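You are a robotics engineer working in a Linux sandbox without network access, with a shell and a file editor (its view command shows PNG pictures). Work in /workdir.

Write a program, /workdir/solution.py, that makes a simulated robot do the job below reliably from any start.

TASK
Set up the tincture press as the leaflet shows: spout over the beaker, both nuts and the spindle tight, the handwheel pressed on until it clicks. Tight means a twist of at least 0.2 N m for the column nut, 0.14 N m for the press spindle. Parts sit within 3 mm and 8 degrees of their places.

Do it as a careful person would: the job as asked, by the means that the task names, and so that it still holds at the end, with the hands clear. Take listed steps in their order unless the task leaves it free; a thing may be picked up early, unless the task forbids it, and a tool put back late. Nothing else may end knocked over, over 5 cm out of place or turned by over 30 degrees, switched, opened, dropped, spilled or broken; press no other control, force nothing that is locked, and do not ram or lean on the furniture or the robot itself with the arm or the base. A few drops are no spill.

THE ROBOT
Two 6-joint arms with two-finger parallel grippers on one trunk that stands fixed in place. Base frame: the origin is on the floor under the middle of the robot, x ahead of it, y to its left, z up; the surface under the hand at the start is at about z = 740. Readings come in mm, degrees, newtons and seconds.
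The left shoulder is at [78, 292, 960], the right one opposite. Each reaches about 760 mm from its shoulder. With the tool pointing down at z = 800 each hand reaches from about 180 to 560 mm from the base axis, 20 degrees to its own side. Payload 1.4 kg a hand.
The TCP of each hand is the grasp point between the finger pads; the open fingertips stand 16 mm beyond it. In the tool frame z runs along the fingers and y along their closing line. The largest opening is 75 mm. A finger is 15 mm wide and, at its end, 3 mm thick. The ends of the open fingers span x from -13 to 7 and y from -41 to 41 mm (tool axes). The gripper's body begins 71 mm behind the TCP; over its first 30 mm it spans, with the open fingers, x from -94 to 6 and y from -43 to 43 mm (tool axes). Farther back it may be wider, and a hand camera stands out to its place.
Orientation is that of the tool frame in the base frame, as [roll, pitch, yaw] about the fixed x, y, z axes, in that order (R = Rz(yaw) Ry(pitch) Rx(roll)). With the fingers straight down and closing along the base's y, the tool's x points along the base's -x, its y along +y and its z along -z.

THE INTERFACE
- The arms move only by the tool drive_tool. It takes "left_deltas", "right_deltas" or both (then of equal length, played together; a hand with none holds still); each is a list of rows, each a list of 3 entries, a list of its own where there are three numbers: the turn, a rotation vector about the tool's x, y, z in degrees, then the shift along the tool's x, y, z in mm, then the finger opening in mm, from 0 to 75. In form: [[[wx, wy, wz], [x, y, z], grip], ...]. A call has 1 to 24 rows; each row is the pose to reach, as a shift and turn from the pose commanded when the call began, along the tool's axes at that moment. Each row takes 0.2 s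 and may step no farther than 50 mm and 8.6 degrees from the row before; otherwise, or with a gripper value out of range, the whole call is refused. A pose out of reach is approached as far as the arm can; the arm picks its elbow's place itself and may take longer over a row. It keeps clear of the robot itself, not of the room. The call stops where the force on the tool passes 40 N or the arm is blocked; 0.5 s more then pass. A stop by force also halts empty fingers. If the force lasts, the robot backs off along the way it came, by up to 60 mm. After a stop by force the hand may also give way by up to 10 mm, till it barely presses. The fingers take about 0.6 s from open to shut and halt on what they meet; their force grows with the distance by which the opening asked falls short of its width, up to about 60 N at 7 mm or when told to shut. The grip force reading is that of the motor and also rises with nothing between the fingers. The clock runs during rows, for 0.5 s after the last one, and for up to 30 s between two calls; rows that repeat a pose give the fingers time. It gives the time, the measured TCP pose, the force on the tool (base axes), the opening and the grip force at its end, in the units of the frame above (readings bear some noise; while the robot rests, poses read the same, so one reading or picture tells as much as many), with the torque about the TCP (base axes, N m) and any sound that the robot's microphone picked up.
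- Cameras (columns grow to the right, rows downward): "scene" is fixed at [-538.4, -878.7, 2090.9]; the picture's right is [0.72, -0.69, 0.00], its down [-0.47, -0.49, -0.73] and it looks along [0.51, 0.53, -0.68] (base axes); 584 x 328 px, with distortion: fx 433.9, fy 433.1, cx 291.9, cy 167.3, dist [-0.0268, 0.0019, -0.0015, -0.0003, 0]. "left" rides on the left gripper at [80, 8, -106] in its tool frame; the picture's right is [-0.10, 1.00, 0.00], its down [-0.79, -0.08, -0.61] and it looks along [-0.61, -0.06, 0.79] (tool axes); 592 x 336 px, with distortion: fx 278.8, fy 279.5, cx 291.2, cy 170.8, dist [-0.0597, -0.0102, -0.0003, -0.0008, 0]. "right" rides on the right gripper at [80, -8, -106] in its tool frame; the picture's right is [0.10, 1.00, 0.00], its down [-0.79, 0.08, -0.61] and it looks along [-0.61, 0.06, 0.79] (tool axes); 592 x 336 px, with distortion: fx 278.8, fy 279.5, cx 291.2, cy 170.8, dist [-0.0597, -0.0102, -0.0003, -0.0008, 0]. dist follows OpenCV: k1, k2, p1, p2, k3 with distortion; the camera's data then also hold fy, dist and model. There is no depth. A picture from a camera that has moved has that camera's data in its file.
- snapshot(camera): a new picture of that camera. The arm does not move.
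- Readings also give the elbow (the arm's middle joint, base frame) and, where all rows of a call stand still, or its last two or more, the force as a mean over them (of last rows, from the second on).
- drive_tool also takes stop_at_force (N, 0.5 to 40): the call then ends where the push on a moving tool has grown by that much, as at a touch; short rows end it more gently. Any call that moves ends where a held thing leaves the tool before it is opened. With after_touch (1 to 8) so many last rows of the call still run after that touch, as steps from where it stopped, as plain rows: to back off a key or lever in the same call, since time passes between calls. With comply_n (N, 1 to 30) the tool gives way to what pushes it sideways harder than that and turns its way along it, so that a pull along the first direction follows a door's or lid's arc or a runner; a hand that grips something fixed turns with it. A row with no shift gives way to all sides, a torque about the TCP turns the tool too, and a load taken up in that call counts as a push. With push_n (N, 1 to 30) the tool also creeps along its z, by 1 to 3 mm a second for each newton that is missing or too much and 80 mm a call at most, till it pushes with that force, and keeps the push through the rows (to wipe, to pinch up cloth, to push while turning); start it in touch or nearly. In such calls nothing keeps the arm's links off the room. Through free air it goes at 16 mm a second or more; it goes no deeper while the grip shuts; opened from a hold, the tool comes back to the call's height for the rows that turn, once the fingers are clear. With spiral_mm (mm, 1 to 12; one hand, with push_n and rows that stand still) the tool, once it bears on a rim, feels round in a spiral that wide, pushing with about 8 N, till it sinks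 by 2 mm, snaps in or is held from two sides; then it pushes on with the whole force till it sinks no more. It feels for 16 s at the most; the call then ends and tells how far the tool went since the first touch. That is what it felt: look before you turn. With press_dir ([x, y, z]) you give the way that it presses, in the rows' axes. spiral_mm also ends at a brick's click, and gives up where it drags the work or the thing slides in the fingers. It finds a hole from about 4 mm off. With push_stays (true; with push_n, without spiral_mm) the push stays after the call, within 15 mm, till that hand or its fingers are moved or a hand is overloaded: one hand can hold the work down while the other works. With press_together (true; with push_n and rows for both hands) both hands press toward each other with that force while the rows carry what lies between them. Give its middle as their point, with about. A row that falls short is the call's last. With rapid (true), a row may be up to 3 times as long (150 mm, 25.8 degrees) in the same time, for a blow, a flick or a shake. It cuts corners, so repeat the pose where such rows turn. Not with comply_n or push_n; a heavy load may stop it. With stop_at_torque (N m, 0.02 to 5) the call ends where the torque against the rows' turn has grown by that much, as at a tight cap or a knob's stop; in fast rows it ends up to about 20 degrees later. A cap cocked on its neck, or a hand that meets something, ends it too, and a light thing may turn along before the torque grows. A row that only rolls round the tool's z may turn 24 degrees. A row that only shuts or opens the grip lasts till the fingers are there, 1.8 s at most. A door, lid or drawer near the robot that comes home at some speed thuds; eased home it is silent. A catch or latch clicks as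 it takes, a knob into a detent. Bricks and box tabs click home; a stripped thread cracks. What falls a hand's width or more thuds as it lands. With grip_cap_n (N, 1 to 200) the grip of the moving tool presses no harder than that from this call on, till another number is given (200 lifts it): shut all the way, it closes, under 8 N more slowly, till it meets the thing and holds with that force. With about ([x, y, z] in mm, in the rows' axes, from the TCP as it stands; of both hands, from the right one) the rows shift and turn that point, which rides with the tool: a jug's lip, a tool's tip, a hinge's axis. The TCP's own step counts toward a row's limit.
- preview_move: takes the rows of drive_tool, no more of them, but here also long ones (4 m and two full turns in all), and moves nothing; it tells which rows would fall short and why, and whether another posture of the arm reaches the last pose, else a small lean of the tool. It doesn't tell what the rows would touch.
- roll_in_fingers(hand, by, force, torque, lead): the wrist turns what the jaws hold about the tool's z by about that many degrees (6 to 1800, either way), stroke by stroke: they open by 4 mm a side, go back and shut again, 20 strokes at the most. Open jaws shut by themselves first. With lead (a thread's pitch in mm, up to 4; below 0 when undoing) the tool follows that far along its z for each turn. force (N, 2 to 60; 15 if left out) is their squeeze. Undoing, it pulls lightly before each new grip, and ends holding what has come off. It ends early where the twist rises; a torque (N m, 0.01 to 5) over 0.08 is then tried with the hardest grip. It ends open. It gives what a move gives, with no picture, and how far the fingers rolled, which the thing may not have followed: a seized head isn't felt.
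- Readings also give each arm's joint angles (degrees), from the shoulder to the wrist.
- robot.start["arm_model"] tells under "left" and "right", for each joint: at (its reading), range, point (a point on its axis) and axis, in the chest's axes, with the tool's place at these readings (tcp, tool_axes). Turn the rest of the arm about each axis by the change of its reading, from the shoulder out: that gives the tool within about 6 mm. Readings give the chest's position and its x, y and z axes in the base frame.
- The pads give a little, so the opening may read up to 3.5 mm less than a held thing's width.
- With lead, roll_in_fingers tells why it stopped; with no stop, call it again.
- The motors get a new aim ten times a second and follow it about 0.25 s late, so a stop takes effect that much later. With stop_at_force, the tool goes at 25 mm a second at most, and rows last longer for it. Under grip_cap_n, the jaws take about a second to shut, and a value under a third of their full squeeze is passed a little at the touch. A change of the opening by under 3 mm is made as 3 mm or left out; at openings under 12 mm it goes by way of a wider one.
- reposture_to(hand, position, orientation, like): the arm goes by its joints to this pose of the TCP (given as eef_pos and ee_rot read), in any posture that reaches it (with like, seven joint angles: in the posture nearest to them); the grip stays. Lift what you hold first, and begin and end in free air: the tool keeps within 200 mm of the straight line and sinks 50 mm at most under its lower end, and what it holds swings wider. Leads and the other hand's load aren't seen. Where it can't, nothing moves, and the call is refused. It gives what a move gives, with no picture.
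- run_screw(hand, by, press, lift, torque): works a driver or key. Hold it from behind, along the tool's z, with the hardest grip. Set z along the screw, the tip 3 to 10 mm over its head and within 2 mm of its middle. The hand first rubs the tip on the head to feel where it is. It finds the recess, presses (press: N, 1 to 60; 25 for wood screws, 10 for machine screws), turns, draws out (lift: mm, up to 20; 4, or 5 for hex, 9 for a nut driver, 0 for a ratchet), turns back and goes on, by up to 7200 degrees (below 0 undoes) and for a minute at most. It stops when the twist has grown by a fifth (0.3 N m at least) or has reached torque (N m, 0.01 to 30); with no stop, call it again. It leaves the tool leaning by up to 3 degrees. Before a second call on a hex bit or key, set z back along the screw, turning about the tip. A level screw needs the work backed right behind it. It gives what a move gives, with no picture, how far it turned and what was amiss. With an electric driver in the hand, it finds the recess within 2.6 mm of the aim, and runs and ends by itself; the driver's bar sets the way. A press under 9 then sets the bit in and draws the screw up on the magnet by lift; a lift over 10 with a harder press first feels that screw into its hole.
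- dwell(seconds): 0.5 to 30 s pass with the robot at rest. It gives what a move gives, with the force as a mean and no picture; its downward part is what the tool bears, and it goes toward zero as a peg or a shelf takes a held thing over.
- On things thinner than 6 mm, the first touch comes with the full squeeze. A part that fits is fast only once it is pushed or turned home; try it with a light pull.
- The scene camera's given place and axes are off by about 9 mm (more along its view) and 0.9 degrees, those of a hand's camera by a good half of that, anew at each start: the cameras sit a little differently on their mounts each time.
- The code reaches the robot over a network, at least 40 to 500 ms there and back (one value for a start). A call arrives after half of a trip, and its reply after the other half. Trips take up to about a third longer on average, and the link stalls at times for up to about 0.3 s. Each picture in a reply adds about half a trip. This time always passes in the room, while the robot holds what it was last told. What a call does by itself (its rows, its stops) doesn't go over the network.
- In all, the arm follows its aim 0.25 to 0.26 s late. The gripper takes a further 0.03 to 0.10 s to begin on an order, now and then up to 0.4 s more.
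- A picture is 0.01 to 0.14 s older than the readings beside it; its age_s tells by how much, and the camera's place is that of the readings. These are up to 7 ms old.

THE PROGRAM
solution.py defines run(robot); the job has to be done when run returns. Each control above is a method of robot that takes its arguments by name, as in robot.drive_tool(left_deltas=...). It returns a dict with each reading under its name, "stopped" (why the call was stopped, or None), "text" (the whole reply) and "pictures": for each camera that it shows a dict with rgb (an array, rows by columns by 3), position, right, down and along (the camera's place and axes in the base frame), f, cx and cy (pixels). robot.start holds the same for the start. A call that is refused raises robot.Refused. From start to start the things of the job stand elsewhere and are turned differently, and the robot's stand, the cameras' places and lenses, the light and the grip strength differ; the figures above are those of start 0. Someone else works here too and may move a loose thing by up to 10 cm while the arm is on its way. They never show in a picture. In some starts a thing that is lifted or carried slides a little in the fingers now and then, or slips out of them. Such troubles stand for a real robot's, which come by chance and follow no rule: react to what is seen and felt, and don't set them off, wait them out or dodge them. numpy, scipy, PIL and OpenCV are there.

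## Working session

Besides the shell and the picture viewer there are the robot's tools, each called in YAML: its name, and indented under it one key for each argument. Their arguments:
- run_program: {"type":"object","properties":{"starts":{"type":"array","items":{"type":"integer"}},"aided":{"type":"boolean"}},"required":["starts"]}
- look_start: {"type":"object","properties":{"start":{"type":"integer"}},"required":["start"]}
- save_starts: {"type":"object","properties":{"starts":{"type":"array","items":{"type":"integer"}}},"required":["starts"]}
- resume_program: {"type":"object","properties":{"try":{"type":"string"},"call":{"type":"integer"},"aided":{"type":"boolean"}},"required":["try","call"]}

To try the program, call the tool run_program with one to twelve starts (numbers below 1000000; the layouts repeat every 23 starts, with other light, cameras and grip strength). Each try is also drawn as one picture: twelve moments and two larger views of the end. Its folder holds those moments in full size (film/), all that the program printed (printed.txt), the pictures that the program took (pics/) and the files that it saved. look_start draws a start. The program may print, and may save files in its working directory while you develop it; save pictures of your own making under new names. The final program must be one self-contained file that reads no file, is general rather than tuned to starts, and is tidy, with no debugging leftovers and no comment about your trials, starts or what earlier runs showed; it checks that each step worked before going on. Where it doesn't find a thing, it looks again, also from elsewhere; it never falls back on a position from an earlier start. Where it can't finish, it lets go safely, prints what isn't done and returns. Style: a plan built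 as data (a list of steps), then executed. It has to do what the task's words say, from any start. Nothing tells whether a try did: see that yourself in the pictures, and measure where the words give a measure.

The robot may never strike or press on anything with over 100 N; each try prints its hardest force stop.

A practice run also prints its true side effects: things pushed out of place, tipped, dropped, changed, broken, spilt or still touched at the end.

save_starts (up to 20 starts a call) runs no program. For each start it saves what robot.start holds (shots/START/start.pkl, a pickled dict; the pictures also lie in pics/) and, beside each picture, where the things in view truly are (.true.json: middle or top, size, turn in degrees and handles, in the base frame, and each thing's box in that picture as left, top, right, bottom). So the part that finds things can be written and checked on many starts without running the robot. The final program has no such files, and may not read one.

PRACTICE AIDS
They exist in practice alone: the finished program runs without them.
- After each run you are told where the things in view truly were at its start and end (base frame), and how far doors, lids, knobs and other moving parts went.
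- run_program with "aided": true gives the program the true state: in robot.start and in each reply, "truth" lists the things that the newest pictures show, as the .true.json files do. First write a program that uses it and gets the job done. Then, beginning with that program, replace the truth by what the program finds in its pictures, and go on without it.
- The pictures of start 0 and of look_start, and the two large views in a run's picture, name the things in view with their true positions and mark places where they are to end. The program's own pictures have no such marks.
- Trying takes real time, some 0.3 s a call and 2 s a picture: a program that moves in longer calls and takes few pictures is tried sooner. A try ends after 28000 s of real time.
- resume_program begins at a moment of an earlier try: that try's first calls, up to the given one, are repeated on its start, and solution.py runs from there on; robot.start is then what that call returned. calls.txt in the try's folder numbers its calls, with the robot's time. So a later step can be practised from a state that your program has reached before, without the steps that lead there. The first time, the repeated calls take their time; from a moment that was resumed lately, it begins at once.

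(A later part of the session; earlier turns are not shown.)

```bash
cd /workdir; cat src/g_*.py src/h_*.py; cat dev/exp.py
```

```text
# ---------------------------------------------------------------- finding the parts

# Brightness, red against green and yellow against blue, as logarithms and compared with the table.
TONES = {"block": (-0.8, 0.51, 0.51), "plate": (-0.7, -0.58, -0.99), "herb": (-1.0, -0.19, 0.3),
         "wheel": (-1.35, -0.04, -0.15), "piston": (0.15, -0.04, -0.11), "base": (-1.0, 0.33, 0.3),
         "rest": (-0.5, 0.22, 0.35), "pan": (-0.2, -0.06, -0.18), "bar": (0.25, -0.06, -0.18),
         "basket": (-0.85, -0.01, -0.02), "nut": (-0.45, 0.24, 0.95), "spindle": (-0.1, -0.06, -0.16),
         "beaker": (-0.05, -0.1, -0.15)}
LANDMARKS = ("block", "plate", "herb", "wheel", "piston", "rest")
# The yaws that a part's footprint tells apart, and the further turns that only its edges do.
YAWS = {"base": ((0, 30, 60, 90, 120, 150), span(180, 6)), "bar": (span(87, 6), (0, -3, 3)),
        "rest": (span(45, 15), (0, -7, 7)), "spindle": (span(85, 10), (0, -5, 5, 180, 175, 185)),
        "pan": ((0,), span(180, 10))}
IN_REACH = np.min([reach_of(side, CELLS) for side in SIGN], 0) < 790


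def from_above(view, height, others=()):
    """The picture's tones over the table's cells, as if all in it were at one height, and which cells it shows."""
    points = apply(inverse(view.camera()), np.dstack([CELLS, np.full(CELLS.shape[:2], TABLE + height)]))
    uv = view.project(points)
    tones = np.log(view.sample(uv) + 8) @ np.array([[1 / 3, 1, 0.5], [1 / 3, -1, 0.5], [1 / 3, 0, -1]], np.float32)
    pieces = [apply(thing.pose, np.vstack(solid.skin())) for thing in others for solid in thing.shape.solids]
    tall = cv2.erode(view.depths([piece for piece in pieces if piece[:, 2].max() > TABLE + 45]), np.ones((9, 9), np.uint8))
    ahead = (points[..., 2] > 40) & (norm(points) < 800)
    return tones, ahead & view.shows(uv, points[..., 2]) & (points[..., 2] < tall[view.index(uv)] + 30)


def table_tone(views):
    """The commonest tone where the table is bound to be."""
    middle = (np.abs(CELLS[..., 0] - 430) < 190) & (np.abs(CELLS[..., 1]) < 450)
    return np.median(np.vstack([tones[shown & middle] for tones, shown in (from_above(v, 0) for v in views)]), 0)


@functools.lru_cache(maxsize=None)
def footprint(kind, yaw):
    """Masks of the cells that a part covers, and of those just around it."""
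    shape = SHAPES[kind]
    steps = span(1.1 * shape.radius + 20, CELL)
    body = np.zeros((len(steps), len(steps)), np.uint8)
    for solid in shape.solids[:3 if kind == "spindle" else 1]:
        points = 0.85 * apply(lying(kind, 0, 0, yaw), np.vstack(solid.skin()))[:, 1::-1]
        cv2.fillConvexPoly(body, cv2.convexHull((16 * (points - steps[0]) / CELL).astype(np.int32)), 1, shift=4)
    apart = CELL * cv2.distanceTransform(1 - body, cv2.DIST_L2, 3) - 0.15 * shape.high[1]
    return [(mask / mask.sum()).astype(np.float32) for mask in (body, (apart > 5) & (apart < 18))]


def colour_fit(views, kind, yaws, others):
    """For each yaw and cell: how much it looks like a part of that colour with bare table around it."""
    tone = np.array(TONES[kind])
    height = 11 if kind == "spindle" else 0.6 * SHAPES[kind].solids[0].corners()[:, 2].max()
    layers = np.zeros((3, *CELLS.shape[:2]), np.float32)
    for view in views:
        tones, shown = from_above(view, height, others)
        shown = shown * (300 / np.maximum(norm(CELLS - view.camera()[:2, 3]), 300)) ** 2
        alike, bare, shaded = (np.exp(-0.5 * np.square((tones - view.arm.table_tone - mean) / spread).sum(-1))
                               for mean, spread in ((tone, [0.45, 0.035, 0.045] + np.abs(tone) * [0, 0.2, 0.22]),
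                                                    (0, (0.35, 0.04, 0.05)), (0, (0.7, 0.045, 0.06))))
        layers += shown * np.array([np.ones(bare.shape), np.maximum(alike - bare, 0), shaded])

    def share(layer, mask):
        return cv2.filter2D(layer / np.maximum(layers[0], 0.3), -1, mask) / np.maximum(
            cv2.filter2D(np.minimum(layers[0] / 0.3, 1), -1, mask), 0.7)

    return np.array([share(layers[1], body) * share(layers[2], around) ** 2
                     for body, around in (footprint(kind, yaw) for yaw in yaws)])


def edge_fit(views, thing, others):
    """How well a thing's outline meets edges at best when it is shifted over the table, and its pose there."""
    reach = 8 + 0.15 * thing.shape.radius + 0.3 * min(thing.shape.height, 70)
    shifts = grid(*[span(reach, max(reach / 9, 2))] * 2).astype(np.float32)
    total, count, T = 0.0, 0.0, thing.pose
    for view in views:
        points, directions, looks = view.outline(thing, others)
        if len(points) >= 14:
            every = 1 + len(points) // 90
            uv, normals, moves = view.linearise(inverse(view.camera()), apply(T, points[::every]),
                                                directions[::every] @ T[:3, :3].T)
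            weight = len(points) * norm(moves).mean() ** 2
            tried = uv + np.tensordot(shifts, moves[:, :2], (1, 1))
            total += weight * view.edge_score(tried, normals, looks[::every], 2.0).mean(1)
            count += weight
    return (total.max() / count, shifted(T, np.r_[shifts[total.argmax()], 0])) if count else (0.0, T)


def sightings(views, kind, allowed, others=(), most=4):
    """Scores and poses of what may be a part of that kind among the allowed cells, the best first."""
    yaws, turns = YAWS.get(kind, ((0,), (0,)))
    maps = colour_fit(views, kind, yaws, others)
    colour, found = maps.max(0) * allowed, []
    floor = max(0.03, 0.3 * colour.max())
    while len(found) < most and colour.max() > floor:
        cell = best_of(-colour)
        yaw = yaws[maps[(slice(None), *cell)].argmax()]
        edges, T = max((edge_fit(views, Thing(kind, lying(kind, *CELLS[cell], yaw + turn)), others) for turn in turns),
                       key=lambda fit: fit[0])
        found.append((colour[cell] * (edges / 0.3) ** 2, T))
        colour[norm(CELLS - CELLS[cell]) < 15 + SHAPES[kind].radius] = 0
    return sorted(found, key=lambda entry: -entry[0])


def line_up(belief, views, kinds, together):
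    """Learns the arms' errors roughly, from boldly coloured parts that several pictures show."""
    seen = [(score, view, Thing(kind, T)) for kind in kinds for view in views
            for score, T in sightings([view], kind, IN_REACH, most=2) if score > 0.25]
    seen.sort(key=lambda entry: -entry[0])
    pixels = np.array([view.pixels(thing.middle) for _, view, thing in seen])
    marks = [next(k for k, (_, _, first) in enumerate(seen)
                  if first.kind == thing.kind and norm(first.middle - thing.middle) < together) for _, _, thing in seen]
    firsts, marks = np.unique(marks, return_inverse=True)
    places = np.array([seen[k][2].middle for k in firsts])
    arms = list(dict.fromkeys(view.arm for view in views))
    roots = [np.linalg.cholesky(offset_prior(arm.side)) for arm in arms]

    def misses(x):
        for arm, root, error in zip(arms, roots, x[:12].reshape(2, 6)):
            arm.offset = root @ error
        points = (places + np.c_[x[12:].reshape(-1, 2), np.zeros(len(places))])[marks]
        shown = {view: view.pixels(points) for view in views}
        return np.array([shown[view][k] for k, (_, view, _) in enumerate(seen)]) - pixels

    x = np.zeros(12 + 2 * len(places))
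    for doubt in (40, 15, 5, 3):
        weights = 0.5 / np.hypot(1, norm(misses(x)) / doubt) ** 2
        x = least_squares(lambda x: np.r_[(misses(x) * weights[:, None]).ravel(), x[:12], x[12:] / 200], x).x
    misses(x)
    for arm in arms:
        belief.reset(arm, 0.2 * offset_prior(arm.side))


def pick_out(belief, views, thing, allowed):
    """Looks for a part among the allowed cells. Where one place stands out, puts it there; else lists the likely ones."""
    others, facing = [other for other in belief.things if other is not thing], thing.pose[:3, 0]
    for other in others:
        if other.parent is None:
            allowed = allowed & (apart_from(other.skin) > 6)
    before, found = belief.saved(thing), []
    for score, T in sightings(views, thing.kind, allowed, others)[:3]:
        if score > 0.03 and not any(norm(entry[1] - Thing(thing.kind, T).middle) < 40 for entry in found):
            alike = likenesses(thing.kind, T)
            belief.put(thing, None, alike[(alike[:, :3, 0] @ facing).argmax()], doubt_on_table(thing.kind, 6))
            weights = np.array([len(view.outline(thing, others)[0]) / norm(view.camera()[:3, 3] - thing.middle) ** 3
                                for view in views])
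            order = np.argsort(-weights)[:4]
            supports = [belief.match(views[k], thing, 0.4) for k in order]
            if thing.kind == "pan":
                belief.find_spout([views[k] for k in order], thing, 180, bearing(facing) - yaw_of(thing.pose))
                supports = [belief.match(views[k], thing, 0.4) for k in order]
            thing.support = supports @ weights[order] / (weights[order].sum() + 1e-12)
            found.append((score * thing.support ** 2, thing.middle, belief.saved(thing), score * thing.support))
            belief.restore(before)
    found.sort(key=lambda entry: -entry[0])
    least, lead = (0.085, 2.5) if len(views) < 13 else (0.04, 1.6)
    if found and found[0][3] > least and (thing.kind == "nut" or all(found[0][0] > lead * rival[0] for rival in found[1:])):
        belief.restore(found[0][2])
        return True, []
    return False, [entry[1] for entry in found]


# ---------------------------------------------------------------- looking and getting about

# Pairs of hand poses (x, y, yaw, pitch) from which the two cameras see all of the table between them.
LOOKOUTS = (((337, 460, -30, 0), (337, -140, -30, 0)), ((380, 300, -35, 3), (380, -380, -60, 8)),
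            ((330, 380, -5, 12), (340, -330, -28, 12)), ((260, 330, 10, 0), (280, -340, 0, 0)),
            ((337, 140, 25, 0), (337, -460, 30, 0)))
SEARCH_POINTS = grid([290.0, 470, 650], span(500, 200), [TABLE + 10])


class Scout:
    """Keeps track of where things are, and takes the arms past them."""

    def __init__(self, robot):
        self.belief, self.link = Belief(), Link(robot)
        self.things, self.room = self.belief.things, Room(self.belief.things)
        self.arms = [Arm(self.link, side, self.belief) for side in SIGN]
        self.arms[0].other, self.arms[1].other = self.arms[::-1]
        self.parts = [Thing(kind, pose()) for kind in TONES for _ in range(2 if kind == "nut" else 1)]
        self.base, self.views = self.part("base"), []

    def part(self, kind):
        return next(thing for thing in self.parts if thing.kind == kind)

    def see(self, arms, *wanted, guesses=None):
        """Takes pictures and updates the wanted things, then whatever else shows well. Guesses are for the last."""
        self.views = [arm.look() for arm in arms]
        for thing in self.things:
            thing.support = 0.0
        for view in self.views:
            for thing in dict.fromkeys(wanted):
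                tried = guesses if thing is wanted[-1] and thing.support < 0.4 else None
                thing.support = max(thing.support, self.belief.match(view, thing, 0.4, tried))
            for thing in self.things:
                if thing not in wanted and norm(thing.middle - view.camera()[:3, 3]) < 420:
                    thing.support = max(thing.support, self.belief.match(view, thing, 0.65, tries=1))
        if wanted and wanted[-1].kind == "pan" and wanted[-1].support >= 0.4:
            self.belief.find_spout(self.views, wanted[-1], 25)
        return all(thing.support >= 0.4 for thing in wanted)

    def elbow_room(self, arm):
        return self.room.margins(arm, arm.stance.true_joints()[None], arm.opening)[0]

    def travel(self, arm, goal, opening=None):
        """Takes the arm to a pose or a posture along a free path."""
        q = solve(arm.side, goal) if goal.ndim == 2 else goal
        if slack(q) < -5:
            raise Setback("a pose is out of reach")
        if opening is not None and opening < arm.opening - 10 and self.elbow_room(arm) > 25:
            arm.jaws(opening, 3)
        path = self.room.route(arm, q, max(opening or 0, arm.opening))
        arm.droop = 0.6 * arm.droop
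        rows = arm.led(arm.pace(path - arm.offset - arm.stance.play))
        arm.run(rows + rows[-1:], opening, free=True)

    def park(self, arm, facing=None):
        """Takes the arm up and aside, out of the other one's way; if asked, with its camera towards a point."""
        angles = SIGN[arm.side] * np.array([20.0, 45, 70, 0])
        places = shoulder(arm.side) + 200 * heading(angles) + 70 * UP
        yaws = angles if facing is None else np.clip(bearing(facing - places), angles - 80, angles + 80)
        q = solve(arm.side, hand_pose(places, yaws, 10))
        q = q[np.minimum(self.room.margins(arm, q, 75), 30).argmax()]
        if norm(q - arm.joints) > 15:
            self.travel(arm, q)

    def make_way(self, arm, facing=None):
        """Parks the other arm; where this one bars its way, this one first."""
        try:
            self.park(arm.other, facing)
        except Barred:
            self.park(arm)
            self.park(arm.other, facing)

    def reaches(self, arm, q, opening):
        """Takes the arm to a posture that it can do without. Tells whether it got there."""
        try:
            if q is not None and norm(q - arm.joints) > 5:
                self.travel(arm, q, opening)
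        except Barred:
            return False
        return q is not None

    def withdraw(self, arm, distance):
        """Draws the hand back from what it is near, as far as the arm's reach allows."""
        shares = np.array([0.2, 0.4, 0.7, 1])
        hands = np.array([backed_off(arm.pose, distance * shares[:, None], climb) for climb in (0.5, 0, 1.5, 50)])
        q = solve(arm.side, hands)
        gaps = np.where(slack(q) > -2, self.room.clearances(arm.side, q, arm.opening)[..., 2:].min(-1), -np.inf)
        merit = np.minimum.accumulate(np.minimum(gaps, 2), 1) + 12 * shares - 0.3 * np.arange(len(hands))[:, None]
        if np.isfinite(merit.max()):
            return arm.glide(hands[best_of(-merit)], speed=10)
        rows = arm.led(arm.pace(np.array([arm.joints, arm.joints - [0, distance / 7, 0, 0, 0, 0]]), 10))
        arm.run(rows + rows[-1:])

    def survey(self):
        """Looks over the table, learns the cameras' places and the arms' errors, and finds the parts."""
        for arm in self.arms:
            x, y, z = arm.pose[:3, 3]
            arm.regain(solve(arm.side, hand_pose([x, y, max(z, 995)], 0, 8 if z < 1010 else 15)))
        views = []
        for pair in LOOKOUTS:
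            goals = [solve(arm.side, hand_pose([x, y, 1000], yaw, pitch)) for arm, (x, y, yaw, pitch) in zip(self.arms, pair)]
            drive({arm: (arm.pace(np.array([arm.aim, q])) + [q], 75) for arm, q in zip(self.arms, goals)})
            views += [arm.look() for arm in self.arms]
        for k, arm in enumerate(self.arms):
            arm.mount.local = find_mount(views[k::2], arm.nominal)
            for view, beside in zip(views[k::2], views[1 - k::2]):
                view.cover_robot(beside.stance)
            arm.table_tone = table_tone(views[k::2])
        line_up(self.belief, views, LANDMARKS, 110)
        line_up(self.belief, views, LANDMARKS + ("nut",), 35)
        with self.belief.recalling(views):
            unclear = [thing for thing in self.parts if not pick_out(self.belief, views, thing, IN_REACH)[0]]
        for arm in self.arms:
            self.belief.loosen(arm, np.full(6, 0.3))
        for thing in unclear:
            if self.base in self.things:
                self.room.mark_free()
            self.search(thing, views, IN_REACH)
        if self.base not in self.things:
            raise Setback("the base is nowhere to be seen")
        self.room.mark_free()

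    def search(self, thing, views, allowed):
        """Looks for a part in some pictures, then more closely at likely places, then all over the table."""
        views, examined, last_seen = list(views), [], thing.middle if thing in self.things else np.zeros(3)
        everywhere = list(SEARCH_POINTS[np.argsort(norm(SEARCH_POINTS - last_seen))])
        while True:
            with self.belief.recalling(views):
                found, likely = pick_out(self.belief, views, thing, allowed if len(examined) < 2 else IN_REACH)
            if found:
                return True
            points = [point for point in likely[:2] + [last_seen] * (thing in self.things) + everywhere
                      if all(norm(point - other) > 70 for other in examined)]
            if not points or len(examined) > 16:
                return False
            examined.append(points[0])
            views += self.examine(points[0], 230 + 1.2 * thing.shape.radius)

    def examine(self, point, distance, *wanted):
        """A picture of a point from above, if an arm can get one."""
        for arm in sorted(self.arms, key=lambda arm: reach_of(arm.side, point)):
            if arm.held is None and reach_of(arm.side, point) < 800:
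                self.make_way(arm)
                q = self.room.vantage(arm, point + grid([-25, 25], [-25, 25], [0]), [35, 52, 66],
                                      distance * np.array([1, 1.2, 1.5]))
                if self.reaches(arm, q, 75):
                    self.see([arm], *wanted)
                    return self.views
        return []

    def confirm(self, arm, thing):
        """Looks whether a part, and those beside it, still lie where they did. Tells whether all of them do."""
        before, stance = thing.pose, arm.stance
        if thing.parent is not None:
            return self.see([arm], self.base, thing) or thing.support >= 0.4
        self.belief.loosen(thing, doubt_on_table(thing.kind, 4))
        self.see([arm])
        view, unmoved = self.views[0], True
        for other in self.room.standing(thing):
            whole = len(other.shape.outline(apply(inverse(other.pose), view.camera()[:3, 3]))[0])
            if (other.support < 0.35 and norm(other.middle - thing.middle) < 200
                    and len(view.outline(other, self.things)[0]) > 0.45 * whole):
                was = other.middle
                pick_out(self.belief, [view], other, norm(CELLS - was[:2]) < 130)
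                unmoved &= norm(other.middle - was) < 15
        if not self.search(thing, [view], norm(CELLS - thing.middle[:2]) < 130):
            raise Setback(f"the {thing.kind} is nowhere to be seen")
        return unmoved and arm.stance is stance and row_length(before, thing.pose, 15, 15) < 1


import pickle,traceback,time,os
np.set_printoptions(precision=1,suppress=True,linewidth=250)
KIND={'press base':'base','small beaker':'beaker','drip pan':'pan','drain plate':'plate','press basket':'basket','herb bundle':'herb','press piston':'piston','pressure block':'block','crossbar':'bar','column nut':'nut','press spindle':'spindle','handwheel':'wheel','screw rest':'rest'}
OUT=open('notes.txt','w')
class W: tag='';w=None;r=None;depth=0;keep=True;steps=None;resume=None
def note(*a): print(f'{W.r.n:4d} {W.r.t:4.0f}'+' '*W.depth,*a,file=OUT,flush=True)
class Spy:
    def __init__(s,r): s.r=r;s.start=r.start;s.Refused=r.Refused;s.n=0;s.t=0;s.last=[];s.rep=r.start;s.see(r.start)
    def see(s,rep):
        tr=rep.get('truth') or []
        if isinstance(tr,dict):tr=tr.get('things',[])
        s.last=[t for t in tr if t['name'] in KIND] or s.last
    def __getattr__(s,name):
        def f(**k):
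            rep=getattr(s.r,name)(**k);s.n+=1;s.see(rep);s.t=rep.get('time_s',s.t)
            if name!='snapshot':s.rep=rep
            extra=[l for l in rep['text'].split('\n') if l and not l.startswith(('left','right','time_s','chest'))]
            if extra and name!='snapshot':note('#',name,' | '.join(extra)[:300])
            return rep
        return f
class Pk(pickle.Pickler):
    def persistent_id(s,o):
        if isinstance(o,type) and globals().get(o.__name__) is o:return ('c',o.__name__)
        if isinstance(o,Link):return ('l',o.clicks)
    def reducer_override(s,o):
        if isinstance(o,View):return (object.__new__,(View,),{k:v for k,v in vars(o).items() if k not in('rgb','image','free_depth','edge_maps','stripes')})
        if isinstance(o,np.ndarray) and o.dtype==np.float32 and o.size>30000:return (np.float32,(o.astype(np.float16),))
        return NotImplemented
class Up(pickle.Unpickler):
    def persistent_load(s,p):
        if p[0]=='c':return globals()[p[1]]
        if s.link is not None:s.link.clicks=p[1]
        return s.link
def keep(name):
    if W.keep:
        with open(name,'wb') as f:Pk(f,4).dump(dict(w=W.w,n=W.r.n,truth=W.r.last,tag=W.tag,seats=getattr(W,'seats',None)))
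def tell(t):
    c=t.middle if t.kind!='pan' else apply(t.pose,np.array([0,-11.6,11]));tr=sorted([x for x in W.r.last if KIND[x['name']]==t.kind],key=lambda x:norm(x['centre']-c))
    return f'{t.kind} s{t.support:.2f} '+(f"e{(c-tr[0]['centre']).round().astype(int)} z{tr[0]['centre'][2]-740:.0f} t{tilt_of(t.pose):.0f}/{tr[0]['tilt']}"+(f" y{wrap(yaw_of(t.pose)-tr[0]['yaw']):.0f}" if t.kind in('pan','base') else '') if tr else f'{t.middle.round()}')
def brief(o):
    if isinstance(o,Arm):return o.side[0].upper()
    if isinstance(o,(Thing,Seat)):return o.kind
    if o is None:return '-'
    if isinstance(o,(bool,np.bool_,int,str)):return str(o)
    if isinstance(o,float):return f'{o:.1f}'
    if isinstance(o,Haul):return f'haul c{o.cost:.1f} {brief(o.arm)} pt{o.point} pitch{180-tilt_of(o.hand):.0f} to{o.path[-1][:2,3].round()} way{[t.kind for t in o.in_the_way]}'
    if isinstance(o,np.ndarray) and o.size<=3:return str(o)
    if isinstance(o,np.ndarray) and o.shape==(4,4):return f'{o[:3,3].round()}p{180-tilt_of(o):.0f}'
    if isinstance(o,(list,tuple)) and len(o)<4:return '('+' '.join(map(brief,o))+')'
    return '.'
def traced(cls,name,after=None,before=True):
    f=getattr(cls,name)
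    def g(self,*a,**k):
        if before:note(name,*map(brief,a))
        W.depth+=1
        try:r=f(self,*a,**k)
        finally:W.depth-=1
        if after:note('>',name,after(self,r,*a))
        return r
    setattr(cls,name,g)
def rel(w,seat):
    D=inverse(w.place(seat))@seat.thing.pose;return f'rel{D[:3,3]} tilt{tilt_of(D):.1f} yaw{yaw_of(D):.0f} '+tell(seat.thing)
def lagof(a):return f'lag{a.aim+a.sag-a.joints}'
_look=Arm.look
def look(self):
    v=_look(self);v.n=W.r.n;return v
Arm.look=look
_see=Scout.see
def see(self,arms,*wanted,**k):
    r=_see(self,arms,*wanted,**k);keep(f's{W.r.n:04d}.pkl');note('see',*[a.side[0] for a in arms],*[tell(t) for t in dict.fromkeys(wanted)]);return r
Scout.see=see
traced(Scout,'survey',lambda w,r:[a.offset for a in w.arms].__repr__().replace('array','')+' '+'; '.join(tell(t) for t in w.things))
traced(Scout,'search',lambda w,r,t,*a:f'{r} '+tell(t));traced(Scout,'examine');traced(Scout,'confirm',lambda w,r,a,t:f'{r} '+tell(t),False)
traced(Carrier,'grasp',lambda w,r,a,t,g:f'{r} local{t.local[:3,3]} open{a.opening} pitch{180-tilt_of(a.pose):.0f} '+tell(t))
for n in 'take','set_down','put_aside','draw_near','free_up','let_go':traced(Carrier,n)
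traced(Carrier,'plan_haul',lambda w,r,*a:brief(r),False);traced(Carrier,'drag',lambda w,r,a,t,*x:tell(t)+f' at{t.middle.round()} yaw{yaw_of(t.pose):.0f}')
traced(Fitter,'insert',lambda w,r,a,s,*x:f'reach{reach_of(a.side,s.thing.position):.0f} pitch{180-tilt_of(a.pose):.0f}')
traced(Fitter,'touch_down',lambda w,r,a,e,s,*x:rel(w,s),False);traced(Fitter,'ease_down',lambda w,r,a,e,s,*x:f'{r} '+rel(w,s)+' '+lagof(a),False)
_turn=Fitter.turn
def turn(self,arm,*a,**k):
    r=_turn(self,arm,*a,**k);W.tq=W.r.rep[arm.side+'_torque'];return r
Fitter.turn=turn
traced(Fitter,'stack',lambda w,r,s:rel(w,s),False)
traced(Fitter,'stroke',lambda w,r,a,s,T,g,f,l:f'{f-r:.0f}/{f-l:.0f} T{W.tq} '+rel(w,s),False);traced(Fitter,'recover');traced(Fitter,'start_thread')
def succeeds(action,*arguments):
    try:action(*arguments)
    except Setback as e:
        note('SETBACK',e,[f.name for f in traceback.extract_tb(e.__traceback__) if f.name not in('g','succeeds')]);return False
    return True
_carry=carry_out
def carry_out(fitter,step):
    W.w=fitter;k=W.plan.index(step)
    if W.steps is not None and k not in W.steps:return True
    W.tag=next((a.kind for a in step.arguments if isinstance(a,Seat)),step.action.__name__);keep(f'step{k:02d}.pkl');note('STEP',k,step.says);ok=_carry(fitter,step);note('DONE' if ok else 'FAILED',k,W.tag);return ok
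_plan=make_plan
def make_plan():
    W.plan=_plan();W.seats=[s.arguments[0] for s in W.plan if s.arguments and isinstance(s.arguments[0],Seat)];return W.plan
_run=run
def run(robot):
    W.r=Spy(robot)
    try:
        if W.resume is None:_run(W.r)
        else:
            u=Up(open(W.resume,'rb'));u.link=Link(W.r);d=u.load();W.r.n=d['n'];make_plan()
            for s,o in zip(W.seats,d['seats']):s.thing=o.thing
            all(carry_out(d['w'],s) or not s.needed for s in W.plan[int(W.resume[-6:-4]):])
    except Exception:note(traceback.format_exc());print('EXC')
    note('END cpu',round(time.process_time()))
```

```bash
cd /workdir; cat src/c_*.py; ls dev tmp | head -150; cat dev/nt.sh; cat dev/rp.py
```

```text
# ---------------------------------------------------------------- pictures

FAR = 9999.0


def picture_pose(picture):
    return pose(np.c_[picture["right"], picture["down"], picture["along"]], picture["position"])


def screw_motion(x):
    return pose(rot(x[3:]), x[:3])


@dataclass(eq=False)
class Stance:
    """An arm at rest: its joints as read, and by how much they truly differ just now."""
    arm: object
    joints: np.ndarray
    opening: float
    play: np.ndarray = field(default_factory=lambda: np.zeros(6))

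    def nudge(self, step):
        self.play = self.play + step

    def true_joints(self):
        return self.joints + self.arm.offset + self.play

    def tool(self):
        return forward(self.arm.side, self.true_joints())

    def hulls(self):
        """Convex pieces of the arm's links and of its hand, in the base frame."""
        points, axes, tool = chain(self.arm.side, self.true_joints())
        cube = grid(*[(-1.0, 1.0)] * 3)
        links = [np.vstack([a + cube * r, b + cube * r]) for a, b, r in zip(points[1:4], points[2:5], (56, 44, 36))]
        links.append(np.vstack(wrist_motor(self.arm.side, points, axes)[:, None] + cube * 26))
        own = gripper_hulls(self.arm.side, self.opening) + [grid([-76, -12], [-32, 32], [-190, -90]),
                                                            grid([-20, 98], [-22, 22], [-136, -100])]
        return links, [apply(tool, hull) for hull in own]


@dataclass(eq=False)
class Mount:
    """A camera's pose on its gripper."""
    local: np.ndarray

    def nudge(self, step):
        self.local = self.local @ screw_motion(step)


@dataclass(eq=False)
class Thing:
    """A part. `local` is its pose on its parent: the table (None), another thing, or an arm."""
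    kind: str
    local: np.ndarray
    parent: object = None
    support: float = 0.0

    def nudge(self, step):
        self.local = self.local @ pose(p=self.shape.middle) @ screw_motion(step) @ pose(p=-self.shape.middle)

    @property
    def shape(self):
        return SHAPES[self.kind]

    @property
    def pose(self):
        return self.local if self.parent is None else self.parent.pose @ self.local

    @property
    def position(self):
        return self.pose[:3, 3]

    @property
    def middle(self):
        return apply(self.pose, self.shape.middle)

    @property
    def skin(self):
        return apply(self.pose, self.shape.skin)


class View:
    """A picture from a hand's camera."""

    def __init__(self, picture, stance):
        self.stance, self.arm, self.rgb = stance, stance.arm, picture["rgb"]
        self.image = cv2.GaussianBlur(self.rgb.astype(np.float32), (0, 0), 0.6)
        self.focal = np.array([picture["f"], picture.get("fy", picture["f"])])
        self.centre = np.array([picture["cx"], picture["cy"]])
        self.lens = picture.get("dist", [0.0] * 5)
        self.size = np.array(self.rgb.shape[1::-1])
        self.free_depth = np.full(self.rgb.shape[:2], FAR, np.float32)
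        self.edge_maps = {}

    def camera(self):
        return self.stance.tool() @ self.arm.mount.local

    def project(self, points):
        """Pixels of points given in the camera's frame."""
        z = np.maximum(points[..., 2], 1.0)
        x, y = points[..., 0] / z, points[..., 1] / z
        r = np.minimum(x * x + y * y, 2.4)
        k1, k2, p1, p2, k3 = self.lens
        gain = 1 + r * (k1 + r * (k2 + r * k3))
        return np.stack([x * gain + 2 * p1 * x * y + p2 * (r + 2 * x * x),
                         y * gain + p1 * (r + 2 * y * y) + 2 * p2 * x * y], -1) * self.focal + self.centre

    def pixels(self, points):
        return self.project(apply(inverse(self.camera()), points))

    def depths(self, hulls):
        """Per pixel, from which depth on one of the convex hulls hides things."""
        depth, to_camera = np.full(self.rgb.shape[:2], FAR, np.float32), inverse(self.camera())
        for points in sorted((apply(to_camera, hull) for hull in hulls), key=lambda points: -points[:, 2].min()):
            ahead, behind = points[points[:, 2] > 10, None], points[points[:, 2] <= 10]
            if len(ahead):
                cuts = behind + (ahead - behind) * (10 - behind[:, 2:]) / (ahead - behind)[..., 2:]
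                corners = self.project(np.vstack([*ahead, *cuts])).round().astype(np.int32)
                cv2.fillConvexPoly(depth, cv2.convexHull(corners), points[:, 2].min())
        return depth

    def cover_robot(self, other):
        """Marks what the gripper, the arms and the robot's platform hide."""
        own = [apply(self.stance.tool(), hull) for hull in gripper_hulls(self.arm.side, self.stance.opening)]
        rest = self.stance.hulls()[0][:1] + sum(other.hulls(), [])
        rest += [grid([100, 162], [y, y + 50], [850, 895]) for y in range(-450, 450, 50)]
        self.free_depth = cv2.erode(self.depths(rest) * (self.depths(own) == FAR), np.ones((7, 7), np.uint8))

    def index(self, uv):
        ij = np.clip(uv + 0.5, 0, self.size - 1).astype(int)
        return ij[..., 1], ij[..., 0]

    def shows(self, uv, depth):
        return (uv > 3).all(-1) & (uv < self.size - 4).all(-1) & (self.free_depth[self.index(uv)] > depth)

    def sample(self, uv, image=None):
        image = self.image if image is None else image
        found = cv2.remap(image, uv.reshape(len(uv), -1, 2).astype(np.float32), None, cv2.INTER_LINEAR,
                          borderMode=cv2.BORDER_REPLICATE)
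        return found.reshape(uv.shape[:-1] + image.shape[2:])

    def linearise(self, to_camera, points, directions):
        """Pixels of edge points, the edges' normals, and how the pixels move with the points."""
        local = apply(to_camera, points)
        uv = self.project(local)
        moves = (self.project(local[:, None] + 0.05 * to_camera[:3, :3].T) - uv[:, None]) / 0.05
        along = unit(np.einsum("nik,ni->nk", moves, directions))
        return uv, along[:, ::-1] * [1, -1], moves

    def stripes(self):
        """How much bluer each pixel is than its surroundings."""
        blue = np.log((self.image[..., 2] + 15) / (self.image[..., 0] + 15))
        return cv2.GaussianBlur(blue, (0, 0), 1.4) - cv2.GaussianBlur(blue, (0, 0), 5)

    def find_edges(self, uv, normals, looks, reach):
        """How far along its normal each edge lies from where it is expected, and how clear it is."""
        steps = np.arange(-reach - 2, reach + 2.01, 0.5)
        along = normals[:, ::-1] * [1, -1]
        across = (uv[:, None, None] + steps[:, None, None] * normals[:, None, None]
                  + np.array([-1.5, 0, 1.5])[:, None] * along[:, None, None])
        profile = self.sample(across).mean(2)
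        step_edge = norm(profile[:, 5:-3] - profile[:, 3:-5])
        line = 0.6 * norm(profile[:, 4:-4] - (profile[:, 8:] + profile[:, :-8]) / 2)
        stripe = 300 * self.sample(across[:, 4:-4], self.stripes).mean(2).clip(0) if STRIPE in looks else 0
        strength, steps = np.choose(looks[:, None], (step_edge, line, stripe)), steps[4:-4]
        peak = np.zeros(strength.shape, bool)
        peak[:, 1:-1] = (strength[:, 1:-1] >= strength[:, :-2]) & (strength[:, 1:-1] > strength[:, 2:])
        best = np.clip((np.sqrt(strength) * peak * np.exp(-(steps / reach) ** 2)).argmax(1), 1, len(steps) - 2)
        rows = np.arange(len(best))
        a, b, c = strength[rows, best - 1], strength[rows, best], strength[rows, best + 1]
        shift = steps[best] + 0.25 * (a - c) / np.minimum(a - 2 * b + c, -1e-6) * peak[rows, best]
        return shift, np.clip((b / (3 + 0.05 * profile.mean((1, 2))) - 0.7) / 1.5, 0, 1) * peak[rows, best]

    def edge_score(self, uv, normals, looks, blur):
        """How much the picture looks like an edge with that normal near those pixels, up to 1."""
        if blur not in self.edge_maps:
            smooth = cv2.GaussianBlur(self.image, (0, 0), 0.7)
            level = 8 * (2 + 0.04 * cv2.GaussianBlur(smooth.mean(2), (0, 0), 3))
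            gx, gy = cv2.Sobel(smooth, -1, 1, 0), cv2.Sobel(smooth, -1, 0, 1)
            xx, xy, yy = ((a * b).sum(2) / level ** 2 for a, b in ((gx, gx), (gx, gy), (gy, gy)))
            power = [xx * c * c + 2 * xy * c * s + yy * s * s for c, s, _ in heading(np.arange(8) * 22.5).tolist()]
            maps = np.array([p / (1 + p) for p in power], np.float32)
            maps = [*(maps - 0.8 * np.roll(maps, 4, 0)), np.tanh(self.stripes / 0.08)]
            maps = np.array([cv2.GaussianBlur(m * (self.free_depth != 0), (0, 0), blur) for m in maps])
            maps[:, [0, -1]] = maps[:, :, [0, -1]] = 0
            self.edge_maps[blur] = (maps * 120).astype(np.int8)
        sector = np.round(np.arctan2(normals[..., 1], normals[..., 0]) * 8 / math.pi).astype(int) % 8
        return self.edge_maps[blur][(np.where(looks == STRIPE, 8, sector), *self.index(uv))] / np.float32(120)

    def in_sight(self, points, things):
        """Which of some points that lie close together the picture shows, unhidden by the things."""
        camera = self.camera()
        eye, local = camera[:3, 3], apply(inverse(camera), points)
        seen = (local[:, 2] > 30) & self.shows(self.project(local), local[:, 2])
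        sight, size = points.mean(0) - eye, norm(points - points.mean(0)).max()
        for thing in things:
            to_thing = thing.middle - eye
            aside = norm(to_thing - sight * np.clip(to_thing @ sight / (sight @ sight), 0, 1))
            if seen.any() and aside < size + thing.shape.radius:
                to_local = inverse(thing.pose)
                seen[seen] = ~thing.shape.hides(apply(to_local, eye), apply(to_local, points[seen]))
        return seen

    def outline(self, thing, others=()):
        """The edges of a thing that this view should show, in the thing's own frame."""
        T = thing.pose
        points, directions, looks = thing.shape.outline(apply(inverse(T), self.camera()[:3, 3]))
        seen = self.in_sight(apply(T, points), dict.fromkeys([thing, *others]))
        return points[seen], directions[seen], looks[seen]


def find_mount(views, nominal):
    """Where the camera truly sits on the gripper, from the outline of the fingers."""
    side = views[0].arm.side
    mirror = [1, SIGN[side], 1]

    def finger_points(view):
        lines = [(line.reshape(2, 3) + [0, np.sign(line[4]) * view.stance.opening / 2, 0]) * mirror
                 for line in FINGER_EDGES]
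        return (np.concatenate(c) for c in zip(*[segment(a, b, norm(b - a) / 14.5) for a, b in lines]))

    def mount(x):
        return pose(rot(x[3:]) @ nominal[:3, :3], nominal[:3, 3] + x[:3])

    shifts = grid(span(14, 1), span(10, 1), span(14, 1))
    score = np.zeros(len(shifts))
    for view in views[:3]:
        points, directions = (column[::2] for column in finger_points(view))
        normals = view.linearise(inverse(nominal), points, directions)[1]
        uv = view.project(apply(inverse(nominal), points - shifts[:, None]))
        grey = np.log(view.image.mean(2) + 15)
        contrast = view.sample(uv + 2 * normals, grey) - view.sample(uv - 2 * normals, grey)
        score += np.clip(contrast * SIGN[side] * np.repeat(FINGER_DARK_SIDE, 7), -0.6, 0.6).mean(1)
    x = np.r_[shifts[score.argmax()], 0, 0, 0]
    prior = np.array([5, 4, 5, 0.3, 0.3, 0.3]) ** -2.0
    for reach in (4, 3, 2, 2, 2):
        H, b = np.diag(prior), -prior * x
        for view in views:
            points, directions = finger_points(view)
            uv, normals, moves = view.linearise(inverse(mount(x)), points, directions)
            shift, clear = view.find_edges(uv, normals, np.full(len(uv), EDGE), reach)
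            slope = np.einsum("nik,nk->ni", moves, normals)
            J = -np.c_[slope, np.radians(np.cross(points - mount(x)[:3, 3], slope))]
            weight = clear * view.shows(uv, 0) / (1 + (shift / (0.2 * reach)) ** 2) * 8 / len(views)
            H, b = H + J.T @ (J * weight[:, None]), b + J.T @ (weight * shift)
        x = x + np.linalg.solve(H, b)
    return mount(x)
dev:
ba.py
dr.py
e1.py
e2.py
e3.py
exp.py
finger.py
fit.py
kin0.py
lay.py
ld.py
lib0.py
mk2.sh
mock.py
mt.sh
nt.sh
off.py
pf.py
rp.py
sh.py
shapes0.py
sheet.py
sv.py
truth.py
vis0.py
x1.py
x2.py
x3.py
x4.py
x5.py
x5a.py
x6.py
x7.py
x8.py
x9.py

tmp:
__pycache__
a.png
al0.pkl
al1.pkl
al11.pkl
al12.pkl
al13.pkl
al14.pkl
al15.pkl
al17.pkl
al18.pkl
al19.pkl
al2.pkl
al20.pkl
al21.pkl
al23.pkl
al3.pkl
al5.pkl
al6.pkl
al7.pkl
al8.pkl
all.py
all.txt
b.png
ba.pkl
cal.pkl
col.py
d0.txt
d1.txt
dbg.py
det.py
det0.pkl
det1.pkl
det2.py
det3.py
det4.py
dev.py
dev2.py
e1.py
e10.py
e11.py
e12.py
e13.py
e14.py
e15.py
e16.py
e17.py
e2.py
e3.py
e4.py
e5.py
e6.py
e7.py
e8.py
e9.py
ed.py
feas.py
m0.txt
m1.txt
m10.txt
m11.txt
m12.txt
m13.txt
m14.txt
m15.txt
m16.txt
m17.txt
m18.txt
m19.txt
m2.txt
m20.txt
m21.txt
m22.txt
m3.txt
m4.txt
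m5.txt
m6.txt
m7.txt
m8.txt
m9.txt
map.py
mock
mount0.pkl
mount1.pkl
mount11.pkl
mount12.pkl
mount13.pkl
mount14.pkl
mount15.pkl
mount17.pkl
mount18.pkl
mount19.pkl
mount2.pkl
mount20.pkl
mount21.pkl
mount23.pkl
mount3.pkl
mount5.pkl
mount6.pkl
mount7.pkl
mount8.pkl
o1.txt
o11.txt
o18.txt
o2.txt
p1.py
p2.py
sag.py
sol.py
solution_018.py
t.py
t1.py
# usage: nt.sh RUN START FROM TO [all]; notes between two call numbers
awk -v a=$3 -v b=$4 '$1>=a && $1<=b' runs/$1_start$2/notes.txt | { if [ -z "$5" ]; then grep -v " see \|  search \|> search\|let_go"; else cat; fi; } | sed 's/^ *\([0-9]*\) *[0-9]* /\1 /;s/  */ /g;s/\[ /[/g;s/\.\]/]/g;s/\. / /g' | cut -c1-${C:-170}
# replay planning from a saved state with a perfectly tracking robot; prints clearances along the rows
import sys;sys.path.insert(0,'/workdir/dev')
from ld import *
def last(run,n):return max(int(f[-8:-4]) for f in glob.glob(f'/workdir/runs/{run}/s[0-9]*.pkl') if int(f[-8:-4])<=n)
class Done(Exception):pass
def fake(w,every=3):
    def drive(moves,free=False,**k):
        for a,(rows,grips) in moves.items():
            print(' drive',a.side,len(rows),'other',a.other.joints.round());names=['table','room','body']+[t.kind for t in w.things if not isinstance(t.parent,Arm)]
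            for q in rows[::every]+rows[-1:]:
                q=q+a.offset;g=w.room.clearances(a.side,q[None],a.opening)[0];P,R=arm_balls(a.side,q,a.opening);d=BODY.distance(P)-R;k=8+d[8:].argmin()
                O,S=arm_balls(a.other.side,a.other.stance.true_joints(),a.other.opening);ap=(norm(P[:,None]-O)-R[:,None]-S).min()
                print('  ',(q-a.offset).round().astype(int),'tcp',forward(a.side,q)[:3,3].round().astype(int),'body',P[k].round().astype(int),int(R[k]),int(d[k]),'oth',int(ap),{m:round(float(x)) for m,x in zip(names,g) if x<25})
            old=a.stance;a.aim=rows[-1];a.stance=Stance(a,rows[-1],a.opening);w.belief.follow(old,a.stance)
    def look(self):raise Done()
    g=Arm.run.__globals__;g['drive']=drive;Arm.look=look
def tr(f,*a):
    try:f(*a)
    except Done:pass
```

```bash
cd /workdir; C=200 sh dev/nt.sh 021 26 770 860 all | head -90; cat dev/ld.py; ls runs/021_start26 | grep -v pkl; ls runs/021_start26/film; sed -n 785,800p runs/021_start26/calls.txt | cut -c1-250
```

```text
770 see r spindle s0.68 e[4 -8 0] z11 t84/83
773 see r spindle s0.78 e[3 -8 2] z53 t87/84
773 > grasp True local[66.8 -1.2 5.9] open25.0 pitch6 spindle s0.78 e[3 -8 2] z53 t87/84
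773 set_down R  .
775 see r spindle s0.61 e[6 -6 0] z39 t83/81
777 let_go R - [331 -196 746]p97 .
780 see r spindle s0.57 e[6 -8 0] z11 t83/83
780 take spindle .
783 see l
783 search spindle (.) .
783 > search True spindle s0.47 e[6 -11 0] z11 t83/83
783 > confirm True spindle s0.47 e[6 -11 0] z11 t83/83
783 grasp L spindle [-8 -0 71]p52
785 see l spindle s0.57 e[6 -11 0] z11 t83/83
789 see l spindle s0.42 e[7 -4 0] z11 t83/83
789 SETBACK the hand did not get to the spindle ['screw_on', 'start_thread', 'fetch', 'take', 'grasp']
789 recover
793 start_thread spindle
793 take spindle .
796 see l
796 search spindle (.) .
796 > search True spindle s0.48 e[6 -13 0] z11 t83/83
796 > confirm True spindle s0.48 e[6 -13 0] z11 t83/83
796 grasp L spindle [-8 -0 71]p52
798 see l spindle s0.54 e[5 -13 0] z11 t84/83
801 see l spindle s0.62 e[5 -13 0] z11 t83/83
801 SETBACK the hand did not get to the spindle ['screw_on', 'start_thread', 'fetch', 'take', 'grasp']
801 recover
805 start_thread spindle
805 take spindle .
808 see l
808 search spindle (.) .
808 examine [346.2 -167.7 750.7] 285.5
811 see r
811 > search True spindle s0.49 e[4 -10 -1] z11 t83/83
811 > confirm False spindle s0.49 e[4 -10 -1] z11 t83/83
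814 see l
814 search spindle (.) .
814 > search True spindle s0.39 e[5 -10 0] z11 t83/83
814 > confirm True spindle s0.39 e[5 -10 0] z11 t83/83
814 grasp L spindle [-8 -0 71]p52
816 see l spindle s0.53 e[5 -12 -1] z11 t83/83
821 see l spindle s0.36 e[7 -5 -1] z11 t83/83
821 SETBACK the hand did not get to the spindle ['screw_on', 'start_thread', 'fetch', 'take', 'grasp']
821 recover
825 start_thread spindle
825 take spindle .
827 see l
827 search spindle (.) .
827 > search True spindle s0.58 e[5 -7 0] z11 t83/83
827 > confirm True spindle s0.58 e[5 -7 0] z11 t83/83
827 grasp L spindle [-8 -0 71]p52
829 see l spindle s0.52 e[5 -7 0] z11 t82/83
835 SETBACK something holds the arm back ['screw_on', 'start_thread', 'fetch', 'take', 'grasp', 'settle']
835 recover
839 start_thread spindle
839 take spindle .
842 see l
842 search spindle (.) .
842 > search True spindle s0.54 e[3 -8 -1] z11 t83/83
842 > confirm True spindle s0.54 e[3 -8 -1] z11 t83/83
842 grasp L spindle [-7 -0 72]p45
844 see l spindle s0.58 e[3 -8 -1] z11 t83/83
850 SETBACK something holds the arm back ['screw_on', 'start_thread', 'fetch', 'take', 'grasp', 'settle']
850 recover
854 FAILED 13 spindle
855 END cpu 241
# load saved states of a run: from ld import *; w=state('018_start0',123)
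import os;os.environ['OPENBLAS_NUM_THREADS']='1'
import sys,glob,pickle,time;sys.path.insert(0,'/workdir/dev')
_cwd=os.getcwd();os.chdir('/workdir/tmp')
exec(compile(''.join(open(f).read() for f in sorted(glob.glob('/workdir/src/[a-y]_*.py'))),'/workdir/tmp/dev.py','exec'))
_src=open('/workdir/dev/exp.py').read();exec(_src[_src.index('class Up('):_src.index('def keep(')]);os.chdir(_cwd)
from truth import load,KIND
from PIL import Image
np.set_printoptions(precision=2,suppress=True,linewidth=220)
def folder(run):return run if '/' in run else f'/workdir/runs/{run}'
def picfile(run,n):
    snaps=[int(l.split()[0]) for l in open(f'{folder(run)}/calls.txt') if 'snapshot' in l]
    pics=sorted([f for f in glob.glob(f'{folder(run)}/pics/*.png') if 'scene' not in f and not f.split('/')[-1].startswith('000')],key=lambda f:int(f.split('/')[-1].split('_')[0]))
    return pics[snaps.index(n)-len(snaps)]
def state(run,n):
    u=Up(open(f'{folder(run)}/'+(f's{n:04d}.pkl' if isinstance(n,int) else n+'.pkl'),'rb'));u.link=None;d=u.load();w=d['w'];w.truth=d['truth'];w.seats={}
    for s in d['seats'] or ():w.seats[s.kind+('2' if s.kind in w.seats else '')]=s
    if 'mock' not in run:
        for i,o in enumerate(w.views):
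            v=w.views[i]=View(load(picfile(run,o.n)),o.stance);v.cover_robot(v.arm.other.stance)
    return w
def overlay(v,things,S=2,gam=.7,cov=False):
    im=cv2.resize((255*(v.rgb/255.)**gam).astype(np.uint8),None,fx=S,fy=S,interpolation=cv2.INTER_CUBIC)
    if cov:
        for c in cv2.findContours((v.free_depth<FAR).astype(np.uint8),cv2.RETR_LIST,cv2.CHAIN_APPROX_SIMPLE)[0]:cv2.polylines(im,[c*S],True,(255,255,0))
    for t in things:
        P,D,w=v.outline(t,things)
        if not len(P):continue
        T=t.pose;uv,n,m=v.linearise(inverse(v.camera()),apply(T,P),D@T[:3,:3].T);d,c=v.find_edges(uv,n,w,2)
        for p,ok in zip(uv,(c>.2)&(np.abs(d)<1.2)):cv2.circle(im,tuple(((p+.5)*S-.5).round().astype(int).tolist()),1,(0,255,0) if ok else (255,0,0),-1)
    return im[::-1,::-1]
def crop(v,things,at,half=(100,70),S=3):
    u=(v.size-1-v.pixels(at)).round().astype(int);u=np.clip(u,half,v.size-half)
    return overlay(v,things,S)[S*(u[1]-half[1]):S*(u[1]+half[1]),S*(u[0]-half[0]):S*(u[0]+half[0])]
def tile(ims,cols,out='/workdir/tmp/a.png'):
    ims=list(ims)+[0*ims[0]]*(-len(ims)%cols);Image.fromarray(np.vstack([np.hstack(ims[i:i+cols]) for i in range(0,len(ims),cols)])).save(out)
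def plan_view(w,extra=(),S=.6):
    im=np.full((int(800*S),int(1500*S),3),255,np.uint8);f=lambda P:np.c_[(750-P[:,1])*S,(850-P[:,0])*S].round().astype(np.int32)
    for t in w.things:cv2.polylines(im,[cv2.convexHull(f(t.skin))],True,(0,0,0));cv2.putText(im,t.kind,tuple(f(t.middle[None])[0].tolist()),0,.4,(200,0,0))
    for P in extra:cv2.polylines(im,[cv2.convexHull(f(P))],True,(0,160,0))
    for h in SIGN:
        for r in (3,490,615,700):cv2.circle(im,tuple(f(shoulder(h)[None])[0].tolist()),int(r*S),(190,190,255))
    cv2.polylines(im,[cv2.convexHull(f(BODY.skin))],True,(99,99,99));return im
def views_of(run,w,ns):
    out=[]
    for n in ns:
        f=picfile(run,n);p=load(f);arm=w.arms[0 if 'left' in f else 1];v=View(p,Stance(arm,solve(arm.side,picture_pose(p)@inverse(arm.nominal)),75.));v.cover_robot(arm.other.stance);v.n=n;out.append(v)
    return out
def snaps(run,a,b):return [n for n in (int(l.split()[0]) for l in open(f'{folder(run)}/calls.txt') if 'snapshot' in l) if a<=n<=b]
if __name__=='__main__':
    run=sys.argv[1];ims=[]
    for a in sys.argv[2:]:
        n,_,k=a.partition(':');w=state(run,int(n))
        ims+=[crop(v,w.things,(w.seats[k].thing if k in w.seats and w.seats[k].thing else w.part(k)).middle) if k else overlay(v,w.things,1 if len(sys.argv)>4 else 2) for v in w.views]
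    tile(ims,2 if ims[0].shape[1]<700 and len(ims)>1 else 1)
calls.txt
film
film.png
notes.txt
pics
printed.txt
solution.py
00_0s.png
01_88s.png
02_143s.png
03_209s.png
04_298s.png
05_437s.png
06_603s.png
07_830s.png
08_1142s.png
09_1336s.png
10_1567s.png
11_1807s.png
785 1677.0 s snapshot
786 1679.2 s drive_tool
787 1682.6 s drive_tool
788 1686.0 s drive_tool
789 1686.2 s snapshot
790 1687.5 s drive_tool
791 1688.9 s drive_tool
792 1691.0 s drive_tool
793 1692.0 s drive_tool
794 1693.9 s drive_tool
795 1694.9 s drive_tool
796 1695.0 s snapshot
797 1697.1 s drive_tool
798 1697.2 s snapshot
799 1699.2 s drive_tool
800 1702.6 s drive_tool
```

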